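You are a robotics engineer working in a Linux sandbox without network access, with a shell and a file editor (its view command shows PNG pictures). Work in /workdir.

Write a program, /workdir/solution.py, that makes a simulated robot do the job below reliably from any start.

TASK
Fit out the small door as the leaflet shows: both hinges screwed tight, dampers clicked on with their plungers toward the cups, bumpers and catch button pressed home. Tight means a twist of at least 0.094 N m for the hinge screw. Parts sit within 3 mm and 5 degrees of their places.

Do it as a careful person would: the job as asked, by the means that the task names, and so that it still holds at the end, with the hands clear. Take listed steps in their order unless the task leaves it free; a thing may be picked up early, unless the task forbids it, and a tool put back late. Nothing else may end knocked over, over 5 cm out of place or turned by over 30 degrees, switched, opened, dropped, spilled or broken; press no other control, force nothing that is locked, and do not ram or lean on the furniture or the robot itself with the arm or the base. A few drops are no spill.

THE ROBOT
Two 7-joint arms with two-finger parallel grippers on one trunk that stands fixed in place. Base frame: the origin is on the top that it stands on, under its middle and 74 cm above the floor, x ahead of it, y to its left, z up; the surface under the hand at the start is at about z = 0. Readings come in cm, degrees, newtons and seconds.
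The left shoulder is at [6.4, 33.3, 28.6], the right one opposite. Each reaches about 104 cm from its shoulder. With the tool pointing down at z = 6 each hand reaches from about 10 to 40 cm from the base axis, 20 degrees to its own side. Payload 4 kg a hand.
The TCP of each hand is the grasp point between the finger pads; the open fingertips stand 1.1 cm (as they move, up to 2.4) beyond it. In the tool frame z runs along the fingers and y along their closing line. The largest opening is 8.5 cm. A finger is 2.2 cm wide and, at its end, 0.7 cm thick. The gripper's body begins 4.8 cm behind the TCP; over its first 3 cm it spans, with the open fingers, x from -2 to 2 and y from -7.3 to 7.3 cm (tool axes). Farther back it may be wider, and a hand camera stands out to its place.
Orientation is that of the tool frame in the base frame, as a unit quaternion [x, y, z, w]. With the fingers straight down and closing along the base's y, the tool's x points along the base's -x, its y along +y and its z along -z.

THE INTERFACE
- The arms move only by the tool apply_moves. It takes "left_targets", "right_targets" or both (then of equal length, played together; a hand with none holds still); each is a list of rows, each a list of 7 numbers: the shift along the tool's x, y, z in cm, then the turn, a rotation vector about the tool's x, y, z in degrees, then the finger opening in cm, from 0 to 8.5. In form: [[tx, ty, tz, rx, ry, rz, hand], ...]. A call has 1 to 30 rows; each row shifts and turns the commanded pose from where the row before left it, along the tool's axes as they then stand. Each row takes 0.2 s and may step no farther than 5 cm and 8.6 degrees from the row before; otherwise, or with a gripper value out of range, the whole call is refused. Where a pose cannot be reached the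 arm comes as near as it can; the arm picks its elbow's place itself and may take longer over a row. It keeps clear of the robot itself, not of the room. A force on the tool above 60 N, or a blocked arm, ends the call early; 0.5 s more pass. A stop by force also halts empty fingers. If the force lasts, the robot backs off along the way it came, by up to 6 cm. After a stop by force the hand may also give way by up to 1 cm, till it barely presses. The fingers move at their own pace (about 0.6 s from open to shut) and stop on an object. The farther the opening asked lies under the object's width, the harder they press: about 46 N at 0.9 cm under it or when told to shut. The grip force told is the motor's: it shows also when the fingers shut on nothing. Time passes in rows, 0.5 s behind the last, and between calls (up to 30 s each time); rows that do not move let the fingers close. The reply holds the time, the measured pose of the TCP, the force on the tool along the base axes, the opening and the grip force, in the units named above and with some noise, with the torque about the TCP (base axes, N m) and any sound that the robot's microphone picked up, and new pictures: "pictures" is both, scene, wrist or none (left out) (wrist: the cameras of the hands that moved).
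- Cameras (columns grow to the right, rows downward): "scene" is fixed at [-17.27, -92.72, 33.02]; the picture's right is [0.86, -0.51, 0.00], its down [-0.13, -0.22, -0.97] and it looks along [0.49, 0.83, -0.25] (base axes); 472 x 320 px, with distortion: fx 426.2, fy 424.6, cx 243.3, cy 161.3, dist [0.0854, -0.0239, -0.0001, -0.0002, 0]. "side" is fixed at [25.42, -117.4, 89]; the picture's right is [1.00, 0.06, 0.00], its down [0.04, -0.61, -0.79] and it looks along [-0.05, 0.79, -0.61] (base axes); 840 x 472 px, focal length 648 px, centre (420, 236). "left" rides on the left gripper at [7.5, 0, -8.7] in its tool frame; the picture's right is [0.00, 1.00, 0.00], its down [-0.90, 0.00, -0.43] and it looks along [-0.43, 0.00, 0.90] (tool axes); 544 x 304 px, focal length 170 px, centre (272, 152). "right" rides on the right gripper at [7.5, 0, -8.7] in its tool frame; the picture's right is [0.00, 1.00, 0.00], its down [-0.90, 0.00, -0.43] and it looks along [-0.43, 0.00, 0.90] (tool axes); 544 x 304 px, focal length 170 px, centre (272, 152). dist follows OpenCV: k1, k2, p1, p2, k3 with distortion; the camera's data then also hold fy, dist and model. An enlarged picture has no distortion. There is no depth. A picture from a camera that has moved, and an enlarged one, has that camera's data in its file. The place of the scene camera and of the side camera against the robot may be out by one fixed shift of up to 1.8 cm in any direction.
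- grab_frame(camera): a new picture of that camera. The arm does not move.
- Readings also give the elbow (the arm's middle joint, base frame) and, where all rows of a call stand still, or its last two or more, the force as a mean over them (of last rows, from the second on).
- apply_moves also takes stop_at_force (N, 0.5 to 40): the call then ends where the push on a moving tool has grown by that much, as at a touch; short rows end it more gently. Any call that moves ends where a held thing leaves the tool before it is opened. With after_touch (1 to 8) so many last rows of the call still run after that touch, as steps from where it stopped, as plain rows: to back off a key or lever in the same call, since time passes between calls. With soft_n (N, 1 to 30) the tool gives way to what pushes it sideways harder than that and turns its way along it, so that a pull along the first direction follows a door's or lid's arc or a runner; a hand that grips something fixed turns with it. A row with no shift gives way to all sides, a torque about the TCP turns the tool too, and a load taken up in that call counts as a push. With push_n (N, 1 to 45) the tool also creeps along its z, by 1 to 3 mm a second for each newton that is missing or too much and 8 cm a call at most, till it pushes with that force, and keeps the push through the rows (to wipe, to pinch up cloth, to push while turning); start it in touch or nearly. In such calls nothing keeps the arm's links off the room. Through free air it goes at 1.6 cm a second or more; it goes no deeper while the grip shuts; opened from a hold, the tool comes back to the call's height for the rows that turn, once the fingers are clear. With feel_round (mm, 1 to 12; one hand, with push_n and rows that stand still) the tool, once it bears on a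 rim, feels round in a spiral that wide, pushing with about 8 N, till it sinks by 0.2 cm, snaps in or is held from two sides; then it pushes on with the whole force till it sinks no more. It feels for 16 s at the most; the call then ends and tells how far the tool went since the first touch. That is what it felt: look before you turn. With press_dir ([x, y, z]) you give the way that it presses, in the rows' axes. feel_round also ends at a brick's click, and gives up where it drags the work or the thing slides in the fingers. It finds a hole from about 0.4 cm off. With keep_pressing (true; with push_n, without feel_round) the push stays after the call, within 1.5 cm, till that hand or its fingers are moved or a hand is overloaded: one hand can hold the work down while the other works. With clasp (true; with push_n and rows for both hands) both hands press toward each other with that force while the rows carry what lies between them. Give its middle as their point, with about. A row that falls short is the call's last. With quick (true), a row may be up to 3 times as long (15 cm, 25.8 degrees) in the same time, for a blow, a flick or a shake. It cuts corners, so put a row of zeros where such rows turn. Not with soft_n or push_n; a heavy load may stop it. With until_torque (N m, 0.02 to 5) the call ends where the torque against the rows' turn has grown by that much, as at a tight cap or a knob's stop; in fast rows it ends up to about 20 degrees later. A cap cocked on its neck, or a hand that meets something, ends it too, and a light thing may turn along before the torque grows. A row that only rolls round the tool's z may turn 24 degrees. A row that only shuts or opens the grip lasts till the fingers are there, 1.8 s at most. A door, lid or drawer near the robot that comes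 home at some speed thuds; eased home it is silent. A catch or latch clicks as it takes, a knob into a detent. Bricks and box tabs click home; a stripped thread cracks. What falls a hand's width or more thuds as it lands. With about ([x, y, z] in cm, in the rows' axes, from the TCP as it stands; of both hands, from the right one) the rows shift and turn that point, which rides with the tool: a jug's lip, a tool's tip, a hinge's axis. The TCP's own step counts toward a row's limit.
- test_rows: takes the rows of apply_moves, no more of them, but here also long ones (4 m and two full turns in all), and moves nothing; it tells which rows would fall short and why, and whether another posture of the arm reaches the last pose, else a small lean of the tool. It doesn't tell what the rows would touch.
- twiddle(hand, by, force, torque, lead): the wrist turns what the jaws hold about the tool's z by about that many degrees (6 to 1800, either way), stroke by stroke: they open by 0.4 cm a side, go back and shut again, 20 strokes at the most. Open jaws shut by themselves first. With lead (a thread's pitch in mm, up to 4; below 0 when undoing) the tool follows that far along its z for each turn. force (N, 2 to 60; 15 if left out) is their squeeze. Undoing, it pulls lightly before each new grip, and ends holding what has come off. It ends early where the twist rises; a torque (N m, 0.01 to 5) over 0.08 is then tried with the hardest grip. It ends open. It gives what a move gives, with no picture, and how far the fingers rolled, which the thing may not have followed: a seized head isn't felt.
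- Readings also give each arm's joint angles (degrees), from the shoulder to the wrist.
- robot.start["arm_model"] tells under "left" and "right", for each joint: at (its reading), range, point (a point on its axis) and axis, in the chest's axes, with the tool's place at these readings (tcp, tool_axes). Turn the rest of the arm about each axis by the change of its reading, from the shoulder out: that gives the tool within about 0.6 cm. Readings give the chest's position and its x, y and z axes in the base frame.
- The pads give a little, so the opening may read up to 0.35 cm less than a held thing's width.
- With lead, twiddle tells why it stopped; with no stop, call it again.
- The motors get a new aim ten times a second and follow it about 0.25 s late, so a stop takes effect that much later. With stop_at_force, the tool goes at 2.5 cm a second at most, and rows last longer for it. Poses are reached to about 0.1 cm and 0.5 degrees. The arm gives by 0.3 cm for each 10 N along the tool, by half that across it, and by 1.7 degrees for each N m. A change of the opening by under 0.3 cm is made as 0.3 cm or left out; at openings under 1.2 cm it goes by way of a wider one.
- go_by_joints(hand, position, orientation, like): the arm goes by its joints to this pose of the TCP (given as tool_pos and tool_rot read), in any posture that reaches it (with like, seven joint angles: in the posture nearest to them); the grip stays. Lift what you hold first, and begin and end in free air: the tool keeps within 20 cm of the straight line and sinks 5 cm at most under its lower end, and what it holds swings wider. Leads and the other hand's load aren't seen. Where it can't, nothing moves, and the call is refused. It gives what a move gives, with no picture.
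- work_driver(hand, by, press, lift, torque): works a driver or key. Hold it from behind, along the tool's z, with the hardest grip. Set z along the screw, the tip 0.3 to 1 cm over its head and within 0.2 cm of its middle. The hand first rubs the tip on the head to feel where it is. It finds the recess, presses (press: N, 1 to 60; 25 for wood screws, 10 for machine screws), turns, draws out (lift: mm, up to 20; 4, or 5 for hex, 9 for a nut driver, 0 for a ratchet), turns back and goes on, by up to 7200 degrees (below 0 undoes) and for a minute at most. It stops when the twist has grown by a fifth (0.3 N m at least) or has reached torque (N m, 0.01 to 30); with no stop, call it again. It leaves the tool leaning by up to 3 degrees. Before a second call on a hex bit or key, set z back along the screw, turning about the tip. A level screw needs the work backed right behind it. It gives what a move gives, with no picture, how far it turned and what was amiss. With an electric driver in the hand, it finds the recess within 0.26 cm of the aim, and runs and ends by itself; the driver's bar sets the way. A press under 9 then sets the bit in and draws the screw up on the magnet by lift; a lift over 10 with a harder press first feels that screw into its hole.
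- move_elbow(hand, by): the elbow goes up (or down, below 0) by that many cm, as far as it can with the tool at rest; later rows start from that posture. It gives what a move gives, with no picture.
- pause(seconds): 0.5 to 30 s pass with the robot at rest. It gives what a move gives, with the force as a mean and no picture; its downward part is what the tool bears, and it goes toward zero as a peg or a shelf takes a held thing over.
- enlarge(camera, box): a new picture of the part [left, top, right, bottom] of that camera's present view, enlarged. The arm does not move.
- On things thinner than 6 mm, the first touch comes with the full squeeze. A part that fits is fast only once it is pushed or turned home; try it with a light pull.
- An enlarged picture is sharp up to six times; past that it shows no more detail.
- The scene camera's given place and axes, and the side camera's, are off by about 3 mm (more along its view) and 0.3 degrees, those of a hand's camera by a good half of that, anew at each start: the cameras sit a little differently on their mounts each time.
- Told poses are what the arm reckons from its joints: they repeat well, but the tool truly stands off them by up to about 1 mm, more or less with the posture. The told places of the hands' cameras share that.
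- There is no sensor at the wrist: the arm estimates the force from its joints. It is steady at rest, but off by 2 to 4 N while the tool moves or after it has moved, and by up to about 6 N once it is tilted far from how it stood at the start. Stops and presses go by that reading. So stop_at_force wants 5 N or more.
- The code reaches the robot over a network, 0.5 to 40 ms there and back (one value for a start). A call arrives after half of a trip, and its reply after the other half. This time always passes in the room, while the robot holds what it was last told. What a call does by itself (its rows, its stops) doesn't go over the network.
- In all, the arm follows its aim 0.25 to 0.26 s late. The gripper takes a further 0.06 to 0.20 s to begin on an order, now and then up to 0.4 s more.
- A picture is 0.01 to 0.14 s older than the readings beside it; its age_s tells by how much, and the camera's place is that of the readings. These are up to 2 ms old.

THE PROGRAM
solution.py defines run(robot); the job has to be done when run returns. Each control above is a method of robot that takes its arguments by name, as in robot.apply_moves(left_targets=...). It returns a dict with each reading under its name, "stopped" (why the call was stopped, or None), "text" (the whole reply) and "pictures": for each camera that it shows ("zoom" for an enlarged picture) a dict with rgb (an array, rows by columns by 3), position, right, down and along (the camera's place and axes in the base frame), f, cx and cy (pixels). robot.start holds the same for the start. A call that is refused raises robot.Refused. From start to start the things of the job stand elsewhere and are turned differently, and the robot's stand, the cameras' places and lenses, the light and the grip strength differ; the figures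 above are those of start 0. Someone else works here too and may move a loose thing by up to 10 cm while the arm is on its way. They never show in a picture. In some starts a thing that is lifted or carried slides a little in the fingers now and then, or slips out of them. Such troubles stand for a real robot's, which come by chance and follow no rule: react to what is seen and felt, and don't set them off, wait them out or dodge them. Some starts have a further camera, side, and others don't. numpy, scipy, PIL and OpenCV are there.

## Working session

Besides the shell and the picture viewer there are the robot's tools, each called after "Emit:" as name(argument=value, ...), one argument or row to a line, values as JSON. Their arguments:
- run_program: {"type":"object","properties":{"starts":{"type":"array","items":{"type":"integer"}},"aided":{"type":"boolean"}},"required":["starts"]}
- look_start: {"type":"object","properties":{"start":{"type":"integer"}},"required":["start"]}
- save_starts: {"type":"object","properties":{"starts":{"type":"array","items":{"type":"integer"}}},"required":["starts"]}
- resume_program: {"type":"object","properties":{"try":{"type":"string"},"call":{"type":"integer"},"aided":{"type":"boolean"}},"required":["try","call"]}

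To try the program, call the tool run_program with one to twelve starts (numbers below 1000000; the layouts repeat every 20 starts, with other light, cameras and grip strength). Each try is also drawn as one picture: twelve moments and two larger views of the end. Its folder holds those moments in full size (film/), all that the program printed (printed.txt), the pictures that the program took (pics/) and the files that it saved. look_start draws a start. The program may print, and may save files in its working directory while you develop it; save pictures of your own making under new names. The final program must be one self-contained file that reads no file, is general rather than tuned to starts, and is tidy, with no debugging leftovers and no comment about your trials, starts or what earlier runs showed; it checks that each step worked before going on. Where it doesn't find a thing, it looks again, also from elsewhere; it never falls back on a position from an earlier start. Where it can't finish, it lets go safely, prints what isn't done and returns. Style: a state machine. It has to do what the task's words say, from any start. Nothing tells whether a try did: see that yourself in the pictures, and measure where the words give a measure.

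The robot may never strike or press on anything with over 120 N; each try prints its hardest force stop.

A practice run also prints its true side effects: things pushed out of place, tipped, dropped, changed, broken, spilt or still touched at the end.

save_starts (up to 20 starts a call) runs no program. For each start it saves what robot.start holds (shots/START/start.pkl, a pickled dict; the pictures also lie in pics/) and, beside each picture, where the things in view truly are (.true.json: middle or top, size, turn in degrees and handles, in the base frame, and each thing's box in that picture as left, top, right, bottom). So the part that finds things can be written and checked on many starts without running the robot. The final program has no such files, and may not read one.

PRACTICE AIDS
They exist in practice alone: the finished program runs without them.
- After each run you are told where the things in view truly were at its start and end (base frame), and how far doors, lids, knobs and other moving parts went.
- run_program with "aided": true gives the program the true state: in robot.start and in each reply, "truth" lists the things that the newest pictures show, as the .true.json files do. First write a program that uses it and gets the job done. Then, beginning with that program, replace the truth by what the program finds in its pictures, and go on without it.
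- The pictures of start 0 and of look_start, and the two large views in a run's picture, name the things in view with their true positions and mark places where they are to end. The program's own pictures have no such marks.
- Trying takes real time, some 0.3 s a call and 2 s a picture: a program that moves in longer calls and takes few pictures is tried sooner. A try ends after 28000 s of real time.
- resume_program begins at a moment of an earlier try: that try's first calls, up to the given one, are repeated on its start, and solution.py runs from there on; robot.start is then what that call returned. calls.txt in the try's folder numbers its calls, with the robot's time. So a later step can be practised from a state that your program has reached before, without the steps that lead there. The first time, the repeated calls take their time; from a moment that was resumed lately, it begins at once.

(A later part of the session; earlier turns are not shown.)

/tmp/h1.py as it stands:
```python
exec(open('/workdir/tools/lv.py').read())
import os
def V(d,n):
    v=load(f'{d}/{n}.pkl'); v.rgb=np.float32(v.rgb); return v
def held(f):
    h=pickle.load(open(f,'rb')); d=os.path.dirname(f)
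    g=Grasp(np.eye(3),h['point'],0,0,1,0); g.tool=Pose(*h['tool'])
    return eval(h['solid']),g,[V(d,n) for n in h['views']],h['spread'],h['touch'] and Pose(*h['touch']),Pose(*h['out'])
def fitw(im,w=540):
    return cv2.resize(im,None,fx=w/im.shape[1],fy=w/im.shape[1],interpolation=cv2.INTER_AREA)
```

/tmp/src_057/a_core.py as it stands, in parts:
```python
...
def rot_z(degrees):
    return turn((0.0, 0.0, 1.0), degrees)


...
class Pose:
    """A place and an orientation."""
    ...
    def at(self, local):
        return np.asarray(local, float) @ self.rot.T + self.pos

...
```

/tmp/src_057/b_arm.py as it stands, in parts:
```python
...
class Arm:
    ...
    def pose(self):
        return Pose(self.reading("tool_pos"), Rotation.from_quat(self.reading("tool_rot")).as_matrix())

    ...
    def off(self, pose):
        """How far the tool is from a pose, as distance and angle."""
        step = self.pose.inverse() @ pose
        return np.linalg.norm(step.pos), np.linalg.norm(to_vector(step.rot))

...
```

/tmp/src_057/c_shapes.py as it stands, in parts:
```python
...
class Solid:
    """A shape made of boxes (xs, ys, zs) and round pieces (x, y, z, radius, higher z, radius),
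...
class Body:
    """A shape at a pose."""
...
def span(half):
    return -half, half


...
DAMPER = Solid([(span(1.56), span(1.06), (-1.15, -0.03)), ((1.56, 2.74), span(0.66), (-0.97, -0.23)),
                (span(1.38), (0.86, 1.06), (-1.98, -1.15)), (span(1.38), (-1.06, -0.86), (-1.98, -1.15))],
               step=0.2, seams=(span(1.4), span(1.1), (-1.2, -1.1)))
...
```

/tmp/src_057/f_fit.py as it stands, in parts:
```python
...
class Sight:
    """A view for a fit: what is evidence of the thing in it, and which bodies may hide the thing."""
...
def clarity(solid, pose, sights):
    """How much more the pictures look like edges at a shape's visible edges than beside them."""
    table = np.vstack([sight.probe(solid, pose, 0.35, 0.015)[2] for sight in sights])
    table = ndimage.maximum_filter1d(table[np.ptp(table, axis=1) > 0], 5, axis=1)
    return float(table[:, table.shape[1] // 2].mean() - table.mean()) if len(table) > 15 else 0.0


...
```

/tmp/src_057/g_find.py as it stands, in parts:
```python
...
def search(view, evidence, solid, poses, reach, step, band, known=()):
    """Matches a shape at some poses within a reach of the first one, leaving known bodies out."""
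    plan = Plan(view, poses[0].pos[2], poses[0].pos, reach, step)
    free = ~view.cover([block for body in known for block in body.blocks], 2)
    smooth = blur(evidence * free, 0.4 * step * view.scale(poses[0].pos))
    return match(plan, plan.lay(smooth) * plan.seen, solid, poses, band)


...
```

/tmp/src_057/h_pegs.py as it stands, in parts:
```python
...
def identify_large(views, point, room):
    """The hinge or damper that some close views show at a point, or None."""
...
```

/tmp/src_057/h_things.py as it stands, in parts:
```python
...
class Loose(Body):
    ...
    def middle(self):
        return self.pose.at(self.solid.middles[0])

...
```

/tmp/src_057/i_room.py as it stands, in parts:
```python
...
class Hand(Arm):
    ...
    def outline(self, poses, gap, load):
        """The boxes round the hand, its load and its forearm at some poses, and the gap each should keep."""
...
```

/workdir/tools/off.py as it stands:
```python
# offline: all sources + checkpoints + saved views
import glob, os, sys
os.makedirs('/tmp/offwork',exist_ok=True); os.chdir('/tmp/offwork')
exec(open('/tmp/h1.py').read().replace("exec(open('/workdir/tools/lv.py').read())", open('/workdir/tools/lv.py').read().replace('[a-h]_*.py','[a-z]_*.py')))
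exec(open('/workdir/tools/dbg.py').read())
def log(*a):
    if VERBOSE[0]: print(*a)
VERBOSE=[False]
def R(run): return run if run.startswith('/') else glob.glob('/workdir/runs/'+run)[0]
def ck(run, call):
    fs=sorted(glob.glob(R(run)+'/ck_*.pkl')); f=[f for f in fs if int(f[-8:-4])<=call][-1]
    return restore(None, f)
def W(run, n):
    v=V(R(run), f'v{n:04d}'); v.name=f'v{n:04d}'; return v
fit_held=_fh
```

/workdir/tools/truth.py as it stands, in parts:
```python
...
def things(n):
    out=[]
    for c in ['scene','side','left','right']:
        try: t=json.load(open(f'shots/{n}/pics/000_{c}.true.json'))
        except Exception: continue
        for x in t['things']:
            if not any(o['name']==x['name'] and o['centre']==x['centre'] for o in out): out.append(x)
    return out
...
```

View /workdir/view/a.png

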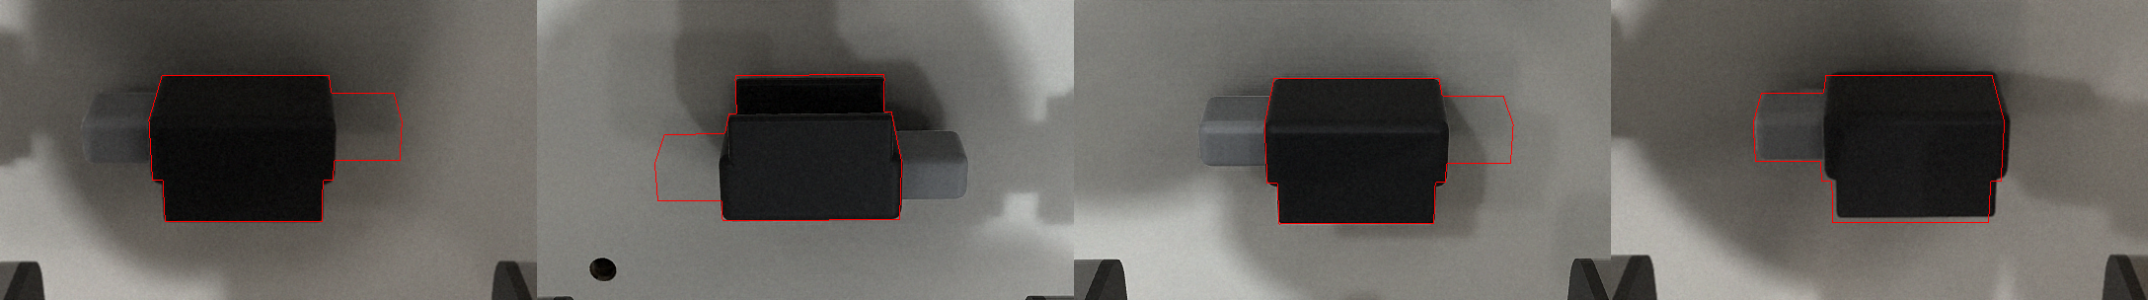

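```bash
cd /workdir; cat src/f_fit.py; sed -n 1,60p src/c_shapes.py
```

```text
# ----------------------------------------------------------------------------- fitting shapes to pictures

def ramp(values, low, high):
    """-1 at low and beyond, 1 at high and beyond."""
    return np.clip((2.0 * values - low - high) / (high - low), -1.0, 1.0).astype(np.float32)


def blur(image, sigma):
    return cv2.GaussianBlur(image, (0, 0), max(sigma, 0.3))


def match(plan, evidence, solid, poses, band=0.0):
    """Slides a shape's outline over a plan of evidence (1: thing, -1: no thing, 0: unknown), for
    each of some poses. Gives (evidence inside less that in a band round it, in cm2, pose), best first."""
    found = []
    for pose in poses:
        inside = np.float32(plan.cover(Body(solid, pose).blocks))
        pattern = 2.0 * inside - cv2.dilate(inside, disc(band / plan.step)) if band else inside
        left, top, width, tall = cv2.boundingRect(np.uint8(pattern != 0))
        if width:
            scores = cv2.filter2D(evidence, -1, pattern[top:top + tall, left:left + width],
                                  borderType=cv2.BORDER_CONSTANT)
            _, score, _, (column, row) = cv2.minMaxLoc(scores)
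            shift = plan.step * np.array([column - width // 2 - left, row - tall // 2 - top, 0.0])
            found.append((score * plan.step ** 2, pose.shifted(shift)))
    return sorted(found, key=lambda entry: -entry[0])


HIDDEN = 0.25             # what a hidden edge counts in a fit


class Sight:
    """A view for a fit: what is evidence of the thing in it, and which bodies may hide the thing."""

    def __init__(self, view, evidence=None, hiders=(), edge_weight=1.0):
        self.view, self.hiders, self.edge_weight = view, [*view.hand, *hiders], edge_weight
        self.faint = 0.04 if evidence is None else 0.1      # the contrast at which an edge counts half
        self.layers = np.dstack([view.tones[..., :2], view.tones[..., 0] * 0.0 if evidence is None else evidence])

    def probe(self, solid, pose, reach, pitch):
        """The shape's edge points, the directions across them, and how much the
        picture looks like an edge when each is shifted across, by pitch after pitch up to reach."""
        view, eye = self.view, self.view.camera.pos
        points, tangents, across, side = solid.edges(pose.local(eye))
        world, outward = pose.at(points), across @ pose.rot.T
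        pixels = view.pixels(world)
        seen = np.all((pixels > 2) & (pixels < np.array(view.rgb.shape[1::-1]) - 3), axis=1)
        for body in self.hiders:
            for offset in (-0.05, 0.05):
                seen &= ~body.hides(eye, world + offset * outward)
        shifts = pitch * np.arange(-int(reach / pitch) - 1, int(reach / pitch) + 2)
        table = np.full((len(points), len(shifts)), HIDDEN, np.float32)
        if not seen.any():
            return points, outward, table
        world, pixels = world[seen], pixels[seen]
        normal = (view.pixels(world + 0.01 * outward[seen]) - pixels) / 0.01
        along = (view.pixels(world + 0.01 * tangents[seen] @ pose.rot.T) - pixels) / 0.01
        lines = pixels[:, None] + normal[:, None] * shifts[:, None]
        profiles = sum(cv2.remap(self.layers, np.float32(lines + s * solid.step * along[:, None]), None,
                                 cv2.INTER_LINEAR, borderMode=cv2.BORDER_REPLICATE) for s in (-0.4, -0.13, 0.13, 0.4)) / 4
        sigma = max(0.9 / view.scale(world[0]), 0.018) / pitch
        slopes = 2.5 * sigma * ndimage.gaussian_filter1d(profiles[..., :2], sigma, axis=1, order=1)
        strength = slopes[..., 0] ** 2 + slopes[..., 1] ** 2
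        peak = ndimage.maximum_filter1d(strength, 2 * int(2.5 * sigma) + 1, axis=1)
        edge = (strength / (peak + 1e-9)) ** 2 * strength / (strength + self.faint ** 2)
        wide = max(sigma, 0.05 / pitch, 0.2 * reach / pitch)
        step = -1.25 * wide * ndimage.gaussian_filter1d(profiles[..., 2], wide, axis=1, order=1)
        table[seen] = self.edge_weight * edge + side[seen, None] * step
        return points, outward, table

    def share(self, solid, pose):
        """How much of a shape's edges is not hidden."""
        return np.mean(np.ptp(self.probe(solid, pose, 0.1, 0.02)[2], axis=1) > 0)


def fit(solid, place, spread, sights, pull=0.0):
    """The pose place(x) at which a shape's edges lie best on those in the pictures, and how well they do.
    Each x is sought within its spread round 0, to which it is drawn by pull."""
    spread, chance = np.array(spread, float), np.random.default_rng(0)
    x, score = np.zeros(len(spread)), 0.0
    for share in (1.0, 0.4, 0.2, 0.08):
        pose = place(x)
        moved = [place(x + 0.01 * share * spread * one) for one in np.eye(len(x))]
        sweep = np.sqrt(sum(np.max(np.sum((m.at(solid.corners) - pose.at(solid.corners)) ** 2, 1)) for m in moved)) / 0.01
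        pitch = max(0.7 / max(sight.view.scale(pose.pos) for sight in sights), 0.012, sweep / 70)
        reach = sweep + 8 * pitch
        points, outward, table = (np.vstack(column) for column in
                                  zip(*(sight.probe(solid, pose, reach, pitch) for sight in sights)))
        if np.count_nonzero(np.ptp(table, axis=1)) < 8:
            return pose, 0.0
        gains = np.array([np.sum((m.at(points) - pose.at(points)) * outward, 1) for m in moved]) / (0.01 * pitch)
        middle, rows = table.shape[1] // 2, table.shape[1] * np.arange(len(points))
        best, width = np.zeros(len(x)), np.full(len(x), 0.55)
        for count in (150 * len(x), 200, 150, 100):
            smooth = ndimage.gaussian_filter1d(table, max(0.5, 0.12 * np.median(np.abs(gains.T) @ width)), axis=1).ravel()
            trials = np.clip(best + width * chance.standard_normal((count, len(x))), -1.0, 1.0)
            trials[0] = best
            where = np.clip(trials @ gains + middle, 0, 2 * middle - 1.001)
            index, part = where.astype(int) + rows, where % 1.0
            scores = np.mean(smooth[index] * (1 - part) + smooth[index + 1] * part, axis=1)
            order = np.argsort(pull * np.sum((x / spread + share * trials) ** 2, 1) - scores)
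            best, width, score = trials[order[:3]].mean(0), 0.3 * width + 0.5 * trials[order[:12]].std(0), scores[order[0]]
        x = x + share * spread * best
    return place(x), float(score)


CLEAR, FAINT = 0.26, 0.09      # the clarity from which on a large and a small shape are taken to be there


def clarity(solid, pose, sights):
    """How much more the pictures look like edges at a shape's visible edges than beside them."""
    table = np.vstack([sight.probe(solid, pose, 0.35, 0.015)[2] for sight in sights])
    table = ndimage.maximum_filter1d(table[np.ptp(table, axis=1) > 0], 5, axis=1)
    return float(table[:, table.shape[1] // 2].mean() - table.mean()) if len(table) > 15 else 0.0


def slide(pose):
    """Poses shifted by x[0], x[1] and turned by x[2] on the level."""
    return lambda x: pose.nudged((x[0], x[1], 0.0), (0.0, 0.0, x[2]))


def standing_out(view, body):
    """Evidence of a thing that is seen against a plain background."""
    scale = view.scale(body.pose.pos)
    around = view.cover(body.blocks, 0.6 * scale) & ~view.cover(body.blocks, 0.3 * scale) & view.unhidden
    tones = blur(view.tones[..., :2], 0.012 * scale)
    unlike = np.linalg.norm(tones - np.median(tones[around] if around.any() else tones[0], axis=0), axis=2)
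    return ramp(cv2.morphologyEx(unlike, cv2.MORPH_CLOSE, disc(0.03 * scale)), 0.04, 0.14)


def fit_held(solid, grasp, view, spread, touch):
    """The tool's pose in the frame of a thing that it holds against a plain background, and how well that fits the view.
    The thing may have shifted and turned between the pads. Touch is a tool pose at which its lowest point is at height 0."""
    hold = grasp.tool.inverse()
    pivot = hold.at(grasp.point)

    def place(x):
        rot = from_vector(x[3:])
        pose = Pose(pivot + x[:3] + rot @ (hold.pos - pivot), rot @ hold.rot)
        return pose.shifted(-(touch @ pose).at(solid.corners)[:, 2].min() * UP @ touch.rot)

    view = view.of_load()
    sights, pitches = [Sight(view, standing_out(view, Body(solid, hold)))], (0.0, -9.0, 9.0, -22.0, 22.0)
    fits = [fit(solid, lambda x, by=pitch: place(x + (0, 0, 0, 0, by, 0)), spread, sights, 0.01) for pitch in pitches]
    pose, _ = max(fits, key=lambda entry: entry[1] + clarity(solid, entry[0], sights)
                  - 0.003 * np.linalg.norm(to_vector(entry[0].rot @ hold.rot.T)))
    return pose.inverse(), clarity(solid, pose, sights)


# ----------------------------------------------------------------------------- shapes

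def corners(xs, ys, zs):
    return np.array([[x, y, z] for x in xs for y in ys for z in zs], float)


def ring(x, y, z, radius, count):
    """Points round a level circle, and its directions there."""
    angles = np.arange(count) * 2.0 * np.pi / count
    cos, sin, zero = np.cos(angles), np.sin(angles), np.zeros(count)
    return np.column_stack([x + radius * cos, y + radius * sin, z + zero]), np.column_stack([-sin, cos, zero])


def stretch(a, b, step):
    """Points along a straight edge, and its direction there."""
    count = max(1, round(np.linalg.norm(b - a) / step))
    return a + np.outer((np.arange(count) + 0.5) / count, b - a), np.tile(unit(b - a), (count, 1))


class Solid:
    """A shape made of boxes (xs, ys, zs) and round pieces (x, y, z, radius, higher z, radius),
    with circles (x, y, z, radius) marked on it. Its edges are sampled a step apart; those within
    the box called seams do not show."""

    def __init__(self, boxes=(), rounds=(), circles=(), step=0.15, seams=((0.0, 0.0),) * 3):
        self.rounds, self.step = rounds, step
        self.blocks = [corners(*box) for box in boxes]
        edges = [stretch(block[i], block[i | bit], step)
                 for block in self.blocks for i in range(8) for bit in (1, 2, 4) if not i & bit]
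        circles = set(circles)
        for x, y, z0, r0, z1, r1 in rounds:
            self.blocks.append(np.vstack([ring(x, y, z0, r0, 16)[0], ring(x, y, z1, r1, 16)[0]]))
            circles |= {(x, y, z0, r0), (x, y, z1, r1)}
        edges += [ring(*circle, max(10, int(6.3 * circle[3] / step))) for circle in sorted(circles)]
        points, tangents = (np.vstack(column) for column in zip(*edges))
        shown = np.any(np.abs(points - np.mean(seams, axis=1)) >= np.ptp(seams, axis=1) / 2, axis=1)
        self.points, self.tangents = points[shown], tangents[shown]
        faces = [np.unique(ConvexHull(block).equations.round(6), axis=0) for block in self.blocks]
        self.first_faces = np.cumsum([0] + [len(f) for f in faces[:-1]])
        self.normals, self.offsets = np.vstack(faces)[:, :3], -np.vstack(faces)[:, 3] - 0.005
        self.corners = np.vstack(self.blocks)
        self.middles = np.array([(block.max(0) + block.min(0)) / 2 for block in self.blocks])
        self.halves = np.array([np.ptp(block, axis=0) / 2 for block in self.blocks])

    def entry(self, eye, points):
        """The share of the way from an eye to each point at which the shape is met; inf if never."""
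        toward = (points - eye) @ self.normals.T + 1e-12
        share = (self.offsets - self.normals @ eye) / toward
        enter = np.maximum.reduceat(np.where(toward < 0, share, -np.inf), self.first_faces, axis=1)
        leave = np.minimum.reduceat(np.where(toward > 0, share, np.inf), self.first_faces, axis=1)
        return np.where((enter < leave) & (leave > 0), enter, np.inf).min(1)

    def edges(self, eye):
        """The edge points that an eye sees, their directions, the direction across each
        edge, and whether that leads out of the outline (1), into it (-1) or neither (0)."""
        edges = [(self.points, self.tangents)]
        for x, y, z0, r0, z1, r1 in self.rounds:
            away, slope = eye[:2] - (x, y), (r1 - r0) / (z1 - z0)
```

```bash
cd /workdir; cat > /tmp/w4.py <<'E'
exec(open('/workdir/tools/off.py').read())
import re
PLUNGER = Solid([((1.56, 2.74), span(0.66), (-0.97, -0.23))], step=0.08, seams=((1.5, 1.7), span(1.0), span(2.0)))
def ends(pose, views, hiders):
    out=[]
    for p in (pose, pose@Pose(np.zeros(3), rot_z(180.0))):
        sights=[Sight(v,None,hiders+[Body(DAMPER,p)]) for v in views]
        out.append(clarity(PLUNGER,p,sights))
    return np.round(out,2)
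for run in sys.argv[1:]:
    for line in open(R(run)+'/log.txt'):
        m=re.search(r'\[(\d+) .*identify_large \(\(v(\d+) v(\d+)\) \[([^\]]*)\].*-> damper@\[([^\]]*)\]y(\S+)t(\S+)',line)
        if m:
            p=np.array(m[4].split(),float)
            try:
                job=ck(run,int(m[2])); room=job.room; views=[W(run,int(m[2])),W(run,int(m[3]))]
                room.loose[:]=[t for t in room.loose if np.linalg.norm(t.middle[:2]-p[:2])>3.0]
                d=identify_large(views,p,room)
                print(run[9:],m[1],p.round(0),'t',m[7],'y',m[6],round(d.pose.yaw),ends(d.pose,views,room.fittings),flush=True)
            except Exception as e: print(run,m[1],'ERR',repr(e)[:80])
E
grep -c "identify_large.*damper@" runs/0[45]*/log.txt | awk -F: '$2>2' ; (timeout 500 python3 /tmp/w4.py $(ls runs | grep "^049_") > /tmp/w4a.txt 2>&1 &) ; timeout 500 python3 /tmp/w4.py $(ls runs | grep "^057_") > /tmp/w4b.txt 2>&1; sleep 20; cat /tmp/w4[ab].txt | sed 's/  */ /g'
```

```text
runs/044_start1015/log.txt:3
runs/057_start3002/log.txt:8
2004 103 [20. 36. 2.] t 0.3 y 3.9 4 [0.53 0.09]
2004 114 [21. 28. 2.] t 0.2 y 5.6 4 [ 0.19 -0.11]
2005 85 [26. 37. 2.] t 0.9 y -17.2 -17 [0.37 0.09]
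2005 94 [24. 29. 2.] t 1.0 y -17.5 -17 [0.51 0.11]
2009 96 [30. 33. 2.] t 0.3 y 13.1 13 [ 0.43 -0.02]
2009 104 [32. 25. 2.] t 0.9 y 11.9 12 [0.17 0.05]
2010 88 [21. 42. 2.] t 0.3 y -14.6 -15 [0.33 0.07]
2010 97 [19. 33. 2.] t 0.3 y -14.2 -14 [ 0.36 -0.03]
2011 95 [21. 33. 2.] t 0.2 y 5.7 6 [ 0.41 -0. ]
2011 103 [22. 24. 2.] t 1.0 y 5.6 6 [ 0.44 -0.15]
2012 93 [27. 31. 2.] t 0.8 y 6.1 6 [0.38 0.05]
2012 105 [27. 22. 2.] t 0.7 y 6.2 6 [0.4 0.02]
2014 93 [25. 26. 2.] t 0.4 y 3.2 3 [0.34 0.09]
2014 101 [26. 17. 2.] t 0.7 y 3.7 4 [0.51 0.02]
2015 92 [21. 38. 2.] t 0.7 y -3.7 -4 [ 0.34 -0. ]
2015 100 [20. 29. 2.] t 0.8 y -3.0 -3 [0.4 0.07]
2016 93 [30. 32. 2.] t 0.2 y 10.8 11 [0.41 0.07]
2016 101 [32. 23. 2.] t 1.1 y 9.4 10 [0.11 0. ]
2017 92 [26. 27. 2.] t 0.7 y -10.3 -10 [0.45 0.05]
2017 103 [25. 19. 2.] t 0.7 y -9.9 -10 [0.44 0.01]
2018 97 [25. 22. 2.] t 0.5 y -2.1 -2 [0.36 0.06]
2018 105 [25. 13. 2.] t 0.4 y -2.2 -2 [0.28 0.06]
2019 95 [26. 21. 2.] t 0.2 y 0.8 1 [0.44 0.08]
2019 103 [26. 12. 2.] t 0.0 y 1.1 1 [0.28 0.01]
3000 92 [27. 22. 2.] t 0.7 y 0.1 0 [0.46 0.08]
3000 100 [27. 13. 2.] t 0.1 y 0.7 1 [ 0.2 -0.01]
3001 87 [25. 28. 2.] t 0.3 y -2.4 -2 [0.43 0.03]
3001 95 [24. 19. 2.] t 0.6 y -2.0 -2 [0.41 0.08]
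3002 92 [32. 35. 2.] t 0.4 y 1.6 2 [0.34 0.07]
3002 100 [32. 27. 2.] t 0.5 y 2.2 2 [ 0.41 -0.05]
3002 3273 [25. -1. 2.] t 179.8 y -6.1 -6 [ 0.32 -0.01]
3002 3404 [ 9. -11. 0.] t 89.9 y 151.8 152 [ 0.35 -0.05]
3002 3447 [32. -1. 2.] t 90.3 y -28.8 -29 [-0.01 0.38]
3002 3508 [33. -2. 2.] t 89.7 y 102.9 103 [ 0.24 -0.03]
3002 3553 [32. -0. 2.] t 89.4 y 43.1 43 [ 0.18 -0.05]
3002 3624 [ 30. -10. 2.] t 179.7 y -86.0 -86 [ 0.27 -0.01]
3003 100 [26. 35. 2.] t 0.3 y -15.5 -16 [0.49 0.04]
3003 108 [24. 26. 2.] t 0.1 y -15.6 -16 [ 0.44 -0.05]
3004 112 [20. 36. 2.] t 0.0 y 4.3 4 [0.24 0.03]
3004 123 [21. 27. 2.] t 0.3 y 3.9 4 [0.26 0.04]
3006 97 [24. 31. 2.] t 0.1 y 11.2 11 [0.38 0.11]
3006 105 [26. 23. 2.] t 0.6 y 11.5 11 [0.2 0.02]
3007 95 [27. 34. 2.] t 0.6 y 0.9 1 [0.4 0.05]
3007 106 [28. 26. 2.] t 0.9 y 1.2 1 [0.55 0.01]
3008 95 [28. 31. 2.] t 0.8 y 8.6 8 [0.47 0.03]
3008 103 [29. 22. 2.] t 0.7 y 8.6 9 [0.48 0.01]
3011 95 [21. 33. 2.] t 0.1 y 5.9 6 [0.39 0.01]
3011 103 [22. 24. 2.] t 0.8 y 5.9 6 [ 0.42 -0.03]
3012 96 [27. 31. 2.] t 0.4 y 5.4 5 [0.33 0.09]
3012 104 [28. 22. 2.] t 0.6 y 5.6 6 [ 0.45 -0. ]
3013 98 [21. 36. 2.] t 0.4 y 1.1 1 [0.36 0.09]
3013 106 [21. 27. 2.] t 0.7 y 1.1 1 [ 0.5 -0.09]
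3019 94 [26. 21. 2.] t 0.4 y 0.3 0 [0.49 0.18]
3019 102 [26. 12. 2.] t 0.4 y 0.6 1 [ 0.27 -0.03]
```

```bash
cd /workdir; cat /tmp/r5.py /tmp/r6.py tools/res.py tools/resume.txt tools/mk; tools/lq 057_start3001 300 345 | cut -c1-200 | head -30; grep -n "def between" -A16 src/a_core.py; grep -n "def find_leaflet" -A22 src/g_find.py
```

```text
exec(open('/workdir/tools/off.py').read())
import sys
for a in sys.argv[1:]:
    run,call,name=a.split(':')
    job=ck(run,int(call)); h=getattr(job,name)
    print(a,h.goal.pos,*lean_and_yaw(h.goal.rot),'J',h.joints,'elbow',h.reading('elbow'),'open',h.opening,h.gap,'held',_short(h.held),_short(h.grasp))
    print('  posture',h.kin.posture([h.goal])[0][:,0].round().tolist(),'spare',h.spare([h.goal,h.goal.raised(2),h.goal.raised(5),h.goal.raised(13)],None,h.load))
    print('  trail',[(t.pos.round().tolist(),lean_and_yaw(t.rot)[0].round().tolist(),round(lean_and_yaw(t.rot)[1])) for t in h.trail])
    for up in (5,13,25):
        j,room=h.kin.follow(h.joints,between(h.goal,h.goal.raised(up))); print('  up',up,j.round(),round(room,1))
exec(open('/workdir/tools/off.py').read())
job=ck('057_start3004',3727); h=job.left; g=h.grasp
thing, door = h.held.to_put_down(g), job.things["door"].pose
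print(_short(h.held),_short(thing),g.opening,g.width,[_short(l) for l in job.room.loose])
height = thing.pose.pos[2] - thing.pose.at(thing.whole.corners)[:, 2].min()
for extra in (0,0.1,0.2,0.4):
    rests=[Pose(door.at((0,1,height+extra)), rot_z(yaw) @ thing.pose.rot) for yaw in range(0,360,30)]
    print(extra,h.access([r@g.tool for r in rests],g.opening,DOOR_TOP), (rests[0].at(g.tips)[:,2].min()-1.9).round(2))
def run(robot):
    now = robot.start; best = (9e9, None, 0)
    for line in open('/workdir/tools/resume.txt'):
        d, more = line.split()
        for row in open(f'/workdir/runs/{d}/ck.txt'):
            v = row.split(); x = np.array(v[1:], float)
            e = np.linalg.norm(x[1:] - np.r_[now['left_tool_pos'], now['right_tool_pos']]) + 0.3 * abs(x[0] - now['t'])
            best = min(best, (e, f'/workdir/runs/{d}/ck_{v[0]}.pkl', int(more)))
    job = resumed(robot, best[1]); log('RESUME', best)
    places = leaflet_places()
    job.steps = [(State.FIT, place) for place in places[:6]] + [(State.DRIVE, place) for place in places[2:6]]
    job.steps += [(kind, place) for place in places[6:] for kind in (State.FIT, State.PRESS)]
    job.failures, job.clearings, job.nudging, job.raking = Counter(), Counter(), None, None
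    by = {p.label: p for _, p in job.steps}
    job.place = job.place and by[job.place.label]; job.begun = {by[p.label] for p in job.begun}
    for h in job.hands: h.__dict__.setdefault('snapped', False)
    n = len(job.open_steps())
    STOP[0] = lambda job, state: TROUBLES[0] >= 8 or (state is State.CHOOSE and len(job.open_steps()) <= n - best[2] and best[2] < n and not job.holder)
    job.run(State.CHOOSE)
049_start2004 1
#!/bin/sh
cd /workdir; cat src/[a-z]_*.py tools/dbg.py "$@" > solution.py; python3 -m pyflakes solution.py 2>/dev/null | grep -v "imported but\|redefinition" | head; python3 -c "import ast;ast.parse(open('/workdir/solution.py').read())"
300 > pick (right screw80@[ 17.56 -44.2 0.48]y86.5t80.0 Mw0.9c0.5) lean [30. -2. 0.] yaw -94 spare [0.59]
308 = refit (screw80@[ 17.56 -44.2 0.48]y86.5t80.0 v0308 .) -> 0.69
f-0.09 319 grip right 0.88 [ 0.5 0.1 -0.9]
320 STATE SET_DOWN screw 1
f-0.07 337 STATE SEEK screw 1
338 TROUBLE the right arm finds no way
338 STATE RETREAT screw 1
338 TROUBLE the right arm finds no way
338 TROUBLE the right arm finds no way
338 STATE RETREAT screw 1
338 TROUBLE the right arm finds no way
338 STATE PICK screw 1
338 TROUBLE the right arm finds no way
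338 STATE RETREAT screw 1
338 TROUBLE the right arm finds no way
338 STATE PICK screw 1
338 TROUBLE the right arm finds no way
338 STATE RETREAT screw 1
338 TROUBLE the right arm finds no way
338 STATE PICK screw 1
338 TROUBLE the right arm finds no way
338 STATE RETREAT screw 1
338 TROUBLE the right arm finds no way
338 STATE PICK screw 1
338 TROUBLE the right arm finds no way
338 STATE RETREAT screw 1
338 TROUBLE the right arm finds no way
338 STATE PICK screw 1
338 TROUBLE the right arm finds no way
338 STATE RETREAT screw 1
124:def between(a, b, extra_turns=0, stride=4.0, twist=7.5):
125-    """Tool poses from a (left out) to b: place, lean and yaw each change evenly."""
126-    (lean_a, yaw_a), (lean_b, yaw_b) = lean_and_yaw(a.rot), lean_and_yaw(b.rot)
127-    yaw = wrap(yaw_b - yaw_a) + 360.0 * extra_turns
128-    angle = np.hypot(yaw, np.linalg.norm(lean_b - lean_a)) + 0.3 * np.linalg.norm(lean_b - lean_a)
129-    angle += abs(yaw) * 0.1 * min(1.0, np.linalg.norm(lean_b - lean_a) / 30.0)
130-    count = int(np.ceil(max(np.linalg.norm(b.pos - a.pos) / stride, angle / twist, 1e-6)))
131-    return [Pose(a.pos + s * (b.pos - a.pos),
132-                 from_vector(lean_a + s * (lean_b - lean_a)) @ aim(yaw_a + s * yaw))
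133-            for s in np.arange(1, count + 1) / count]
134-
135-
136-class Failed(Exception):
137-    """A step did not work."""
138-
139-
140-class Stuck(Failed):
60:def find_leaflet(view, centre, reach, known):
61-    place = np.r_[centre[:2], 0.0]
62-    evidence = colourless(view, view.scale(place))
63-    poses = [Pose(place, rot_z(yaw) @ rot_y(LEAFLET_LEAN)) for yaw in range(-30, 31, 2)]
64-    score, pose = search(view, evidence, LEAFLET, poses, reach, 0.5, 2.0, known)[0]
65-    return pose if score > 500.0 else None
66-
67-
68-def find_driver(view, solid, top, colour, centre, reach):
69-    """A screwdriver that stands upright, known by its colour."""
70-    place = np.r_[centre[:2], top]
71-    evidence = colour(view, view.scale(place))
72-    score, pose = search(view, evidence, solid, all_round(place, 6, 90), reach, 0.2, 0.6)[0]
73-    return pose if score > 0.4 * np.ptp(solid.corners[:, 0]) ** 2 else None
74-
75-
76-def fit_driver(view, guess):
77-    """The electric screwdriver's pose from the white cross on its top, and how well its handle fits there."""
78-    scale = view.scale(guess.pos)
79-    evidence = green(view, scale)
80-    _, labels, stats, centres = cv2.connectedComponentsWithStats(np.uint8(evidence < 0.0))
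81-    crosses = [view.on_plane(centre, DRIVER_TOP) for (*_, width, tall, area), centre in zip(stats, centres)
82-               if 0.25 < area / scale ** 2 < 0.8 and 0.6 < width / scale < 1.5 and 0.6 < tall / scale < 1.5]
```

```bash
cd /workdir; cat > /tmp/w5.py <<'E'
exec(open('/workdir/tools/off.py').read())
for r in sorted(glob.glob('/workdir/runs/057_*')+glob.glob('/workdir/runs/049_*')):
    job=ck(r,200); l=job.things['leaflet']; c=l.pose.at(l.solid.corners)
    print(r[-4:],l.pose.pos.round(1),round(l.pose.yaw),'zone x',c[:,0].min().round(1),c[:,0].max().round(1),'top',c[:,2].max().round(1),'door',job.things['door'].pose.pos.round(0)[:2],'hb',job.things['hinge board'].pose.pos.round(0)[:2],'blk',job.things['block'].pose.pos.round(0)[:2])
job=ck('057_start3004',1722); h=job.right
b,m=h.outline([h.goal],h.gap,None); print(h.goal.pos, (b[0][:,0]+np.einsum('nj,nj->n',np.abs(b[1][:,0,:]),b[2])).max())
E
python3 /tmp/w5.py; python3 /tmp/r5.py 057_start3001:338:right
```

```text
2004 [46.5  4.5  0. ] 4 zone x 43.1 73.9 top 27.2 door [26.  6.] hb [27. 32.] blk [ 35. -24.]
2005 [53.5 -0.5  0. ] 0 zone x 51.9 79.2 top 27.2 door [36. -2.] hb [32. 31.] blk [ 44. -29.]
2009 [52.  0.  0.] 0 zone x 50.4 77.7 top 27.2 door [36.  1.] hb [38. 30.] blk [ 42. -28.]
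2010 [47.5  5.   0. ] 0 zone x 45.9 73.2 top 27.2 door [29.  1.] hb [27. 36.] blk [ 37. -26.]
2011 [46.  -1.5  0. ] 0 zone x 44.4 71.7 top 27.2 door [30.  1.] hb [29. 29.] blk [ 34. -28.]
2012 [51.5  1.5  0. ] -2 zone x 49.0 78.1 top 27.2 door [30. -3.] hb [34. 27.] blk [ 43. -30.]
2014 [51.5 -2.   0. ] 4 zone x 48.1 78.9 top 27.2 door [31. -2.] hb [33. 22.] blk [ 40. -31.]
2015 [46.  0.  0.] 6 zone x 41.7 74.3 top 27.2 door [20.  6.] hb [28. 33.] blk [ 35. -22.]
2016 [52.5  1.   0. ] -2 zone x 50.0 79.1 top 27.2 door [33.  1.] hb [38. 29.] blk [ 44. -28.]
2017 [51.  -6.5  0. ] -4 zone x 47.6 78.4 top 27.2 door [ 31. -10.] hb [33. 22.] blk [ 43. -37.]
2018 [53. -1.  0.] 0 zone x 51.4 78.7 top 27.2 door [ 32. -11.] hb [32. 17.] blk [ 41. -40.]
2019 [51.  -4.5  0. ] -2 zone x 48.5 77.6 top 27.2 door [ 30. -13.] hb [33. 17.] blk [ 40. -39.]
3000 [ 52.5 -17.    0. ] 2 zone x 50.0 79.1 top 27.2 door [31. -7.] hb [34. 18.] blk [ 42. -41.]
3001 [52. -3.  0.] 2 zone x 49.5 78.6 top 27.2 door [31. -3.] hb [32. 23.] blk [ 43. -36.]
3002 [52.5  0.5  0. ] 0 zone x 50.9 78.2 top 27.2 door [28. -1.] hb [39. 31.] blk [ 43. -30.]
3003 [52.5 -0.5  0. ] -2 zone x 50.0 79.1 top 27.2 door [27. -1.] hb [32. 29.] blk [ 44. -31.]
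3004 [46.5  4.5  0. ] 4 zone x 43.1 73.9 top 27.2 door [26.  5.] hb [27. 32.] blk [ 35. -24.]
3006 [50.5 -1.   0. ] 0 zone x 48.9 76.2 top 27.2 door [26. -1.] hb [32. 28.] blk [ 42. -31.]
3007 [53. -1.  0.] 0 zone x 51.4 78.7 top 27.2 door [38.  1.] hb [34. 30.] blk [ 41. -27.]
3008 [51.   5.5  0. ] 2 zone x 48.5 77.6 top 27.2 door [29.  1.] hb [35. 28.] blk [ 43. -24.]
3011 [45.5 -1.5  0. ] 0 zone x 43.9 71.2 top 27.2 door [30.  1.] hb [29. 29.] blk [ 35. -28.]
3012 [51.5  1.5  0. ] -2 zone x 49.0 78.1 top 27.2 door [30. -3.] hb [34. 27.] blk [ 43. -31.]
3013 [47.   7.5  0. ] 0 zone x 45.4 72.7 top 27.2 door [33.  6.] hb [28. 32.] blk [ 36. -26.]
3019 [51. -5.  0.] 0 zone x 49.4 76.7 top 27.2 door [ 30. -13.] hb [33. 17.] blk [ 40. -39.]
[ 36.23 -51.7    4.68] 53.18722981614484
057_start3001:338:right [31.96 -3.1   6.55] [29.44 -3.34  0.  ] -96.28991492939605 J [ 19.1  33.3 -15.7 136.5  63.1 -16.4 -11.8] elbow [ 27.9  -25.98  63.81] open 1.8 1.75 held None None
  posture [[31.0, 32.0, -0.0, 137.0, 72.0, -24.0, -22.0], [31.0, 32.0, 0.0, 137.0, -108.0, 24.0, 158.0]] spare [1.94 2.   2.   2.  ]
  trail [([26.0, -56.0, 33.0], [-0.0, -0.0, 0.0], 135), ([17.0, -45.0, 5.0], [30.0, -3.0, 0.0], -96), ([17.0, -45.0, 30.0], [30.0, -3.0, 0.0], -96), ([32.0, -3.0, 30.0], [30.0, -3.0, 0.0], -96), ([31.0, -8.0, 15.0], [30.0, -3.0, 0.0], -96)]
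  up 5 [ -4.  33. -47. 135.  92.   1. -43.] -1.0
  up 13 [ 16.  11. -18. 128. 137. -29. -93.] -7.7
  up 25 [  19.   -1.  -12.  113.  150.  -52. -112.] -7.8
```

```bash
cd /workdir; tools/lq 057_start3003 205 310 | cut -c1-200 | head -24; tools/lq 057_start3003 1470 1510 | cut -c1-260;  W=200 tools/lg 057_start3003 215 248 | head -20; ls runs/057_start3003/v02[1-4]* | tr '\n' ' ' | sed 's/runs.057_start3003.//g'
```

```text
f0.29 210 = held (v0210) shift [ 0.2 0.04 -0.26] turn [ 0.21 -7.56 0.06] score 0.40
f0.29 228 = held (v0228) shift [ 0.21 -0.03 -0.3 ] turn [-0.31 -8.58 0.67] score 0.32
243 = fit_door (v0243 [27.19 -0.62 1.9 ]y-91.9 ) -> [27.2 -0.58 1.9 ]y-91.9
248 TROUBLE the place of hinge 1 is not to be seen
248 STATE FIT hinge 1
248 TROUBLE the left hand can't get to the place of hinge 1
248 STATE RETREAT hinge 1
251 STATE SET_DOWN hinge 1
f0.80 264 STATE SEEK hinge 1
272 = identify_large ([30.14 1.75 1.9 ] .) -> hinge@[31.29 6.49 3.18]y-104.5t2.0
272 STATE PICK hinge 1
272 > pick (left hinge@[31.29 6.49 3.18]y-104.5t2.0 Fw1.5c0.0) lean [-1. 2. 0.] yaw -105 spare [2.]
277 = refit (hinge@[31.29 6.49 3.18]y-104.5t2.0 v0277 .) -> 0.32
fNone 286 grip left 1.61 [ 1.8 -1. 0.1]
287 STATE FIT hinge 1
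f0.02 307 stopped apply_moves stopped in row 4 (left hand): the held thing left the tool; the commanded pose is now the measured one
307 HELD left [20.85 8.11 7.59] -> [36.91 -0.95 13.12] at [32.07 1.82 11.46] [5.82 0.41] stopped in row 4 (left hand): the held thing left the tool; the commanded 
307 TROUBLE the hinge slipped out of the fingers
307 STATE SEEK hinge 1
f-0.07 1485 = held (v1485) shift [ 0.07 0.02 -0.09] turn [ 1.02 -4.6 -0. ] score 0.28
f0.62 1496 stopped apply_moves stopped in row 1 (right hand): the held thing left the tool; the commanded pose is now the measured one
1496 TROUBLE the right hand met something
1496 STATE SEEK bumper 1
1502 = fit_standing (. [36.95 11.58 2.33]y-91.8 v1502) -> ([36.83 11.59 2.33]y-91.7 0.42)
1502 = dropped_in (bumper 1) -> .
1502 STATE PRESS bumper 1
1503 grip left 0.0 [ 0.9 0.4 -0.7]
[223 314s] feel left [20.4 8.14 5.78] -> 0.29 | (-0,7,-1;-0) (4,-4,-0;-2) (2,-5,8;0) (-0,-1,21;6) (-2,3,4;-1)
[228 317s] = held (v0228) shift [ 0.21 -0.03 -0.3 ] turn [-0.31 -8.58 0.67] score 0.32
[243 326s] = fit_door (v0243 [27.19 -0.62 1.9 ]y-91.9t0.0 ) -> [27.2 -0.58 1.9 ]y-91.9t0.0
[248 329s] TROUBLE the place of hinge 1 is not to be seen
[248 329s] STATE FIT hinge 1
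[248 329s] TROUBLE the left hand can't get to the place of hinge 1
[248 329s] STATE RETREAT hinge 1
v0210.pkl v0210.png v0215.pkl v0215.png v0228.pkl v0228.png v0233.pkl v0233.png v0238.pkl v0238.png v0243.pkl v0243.png v0248.pkl v0248.png 
```

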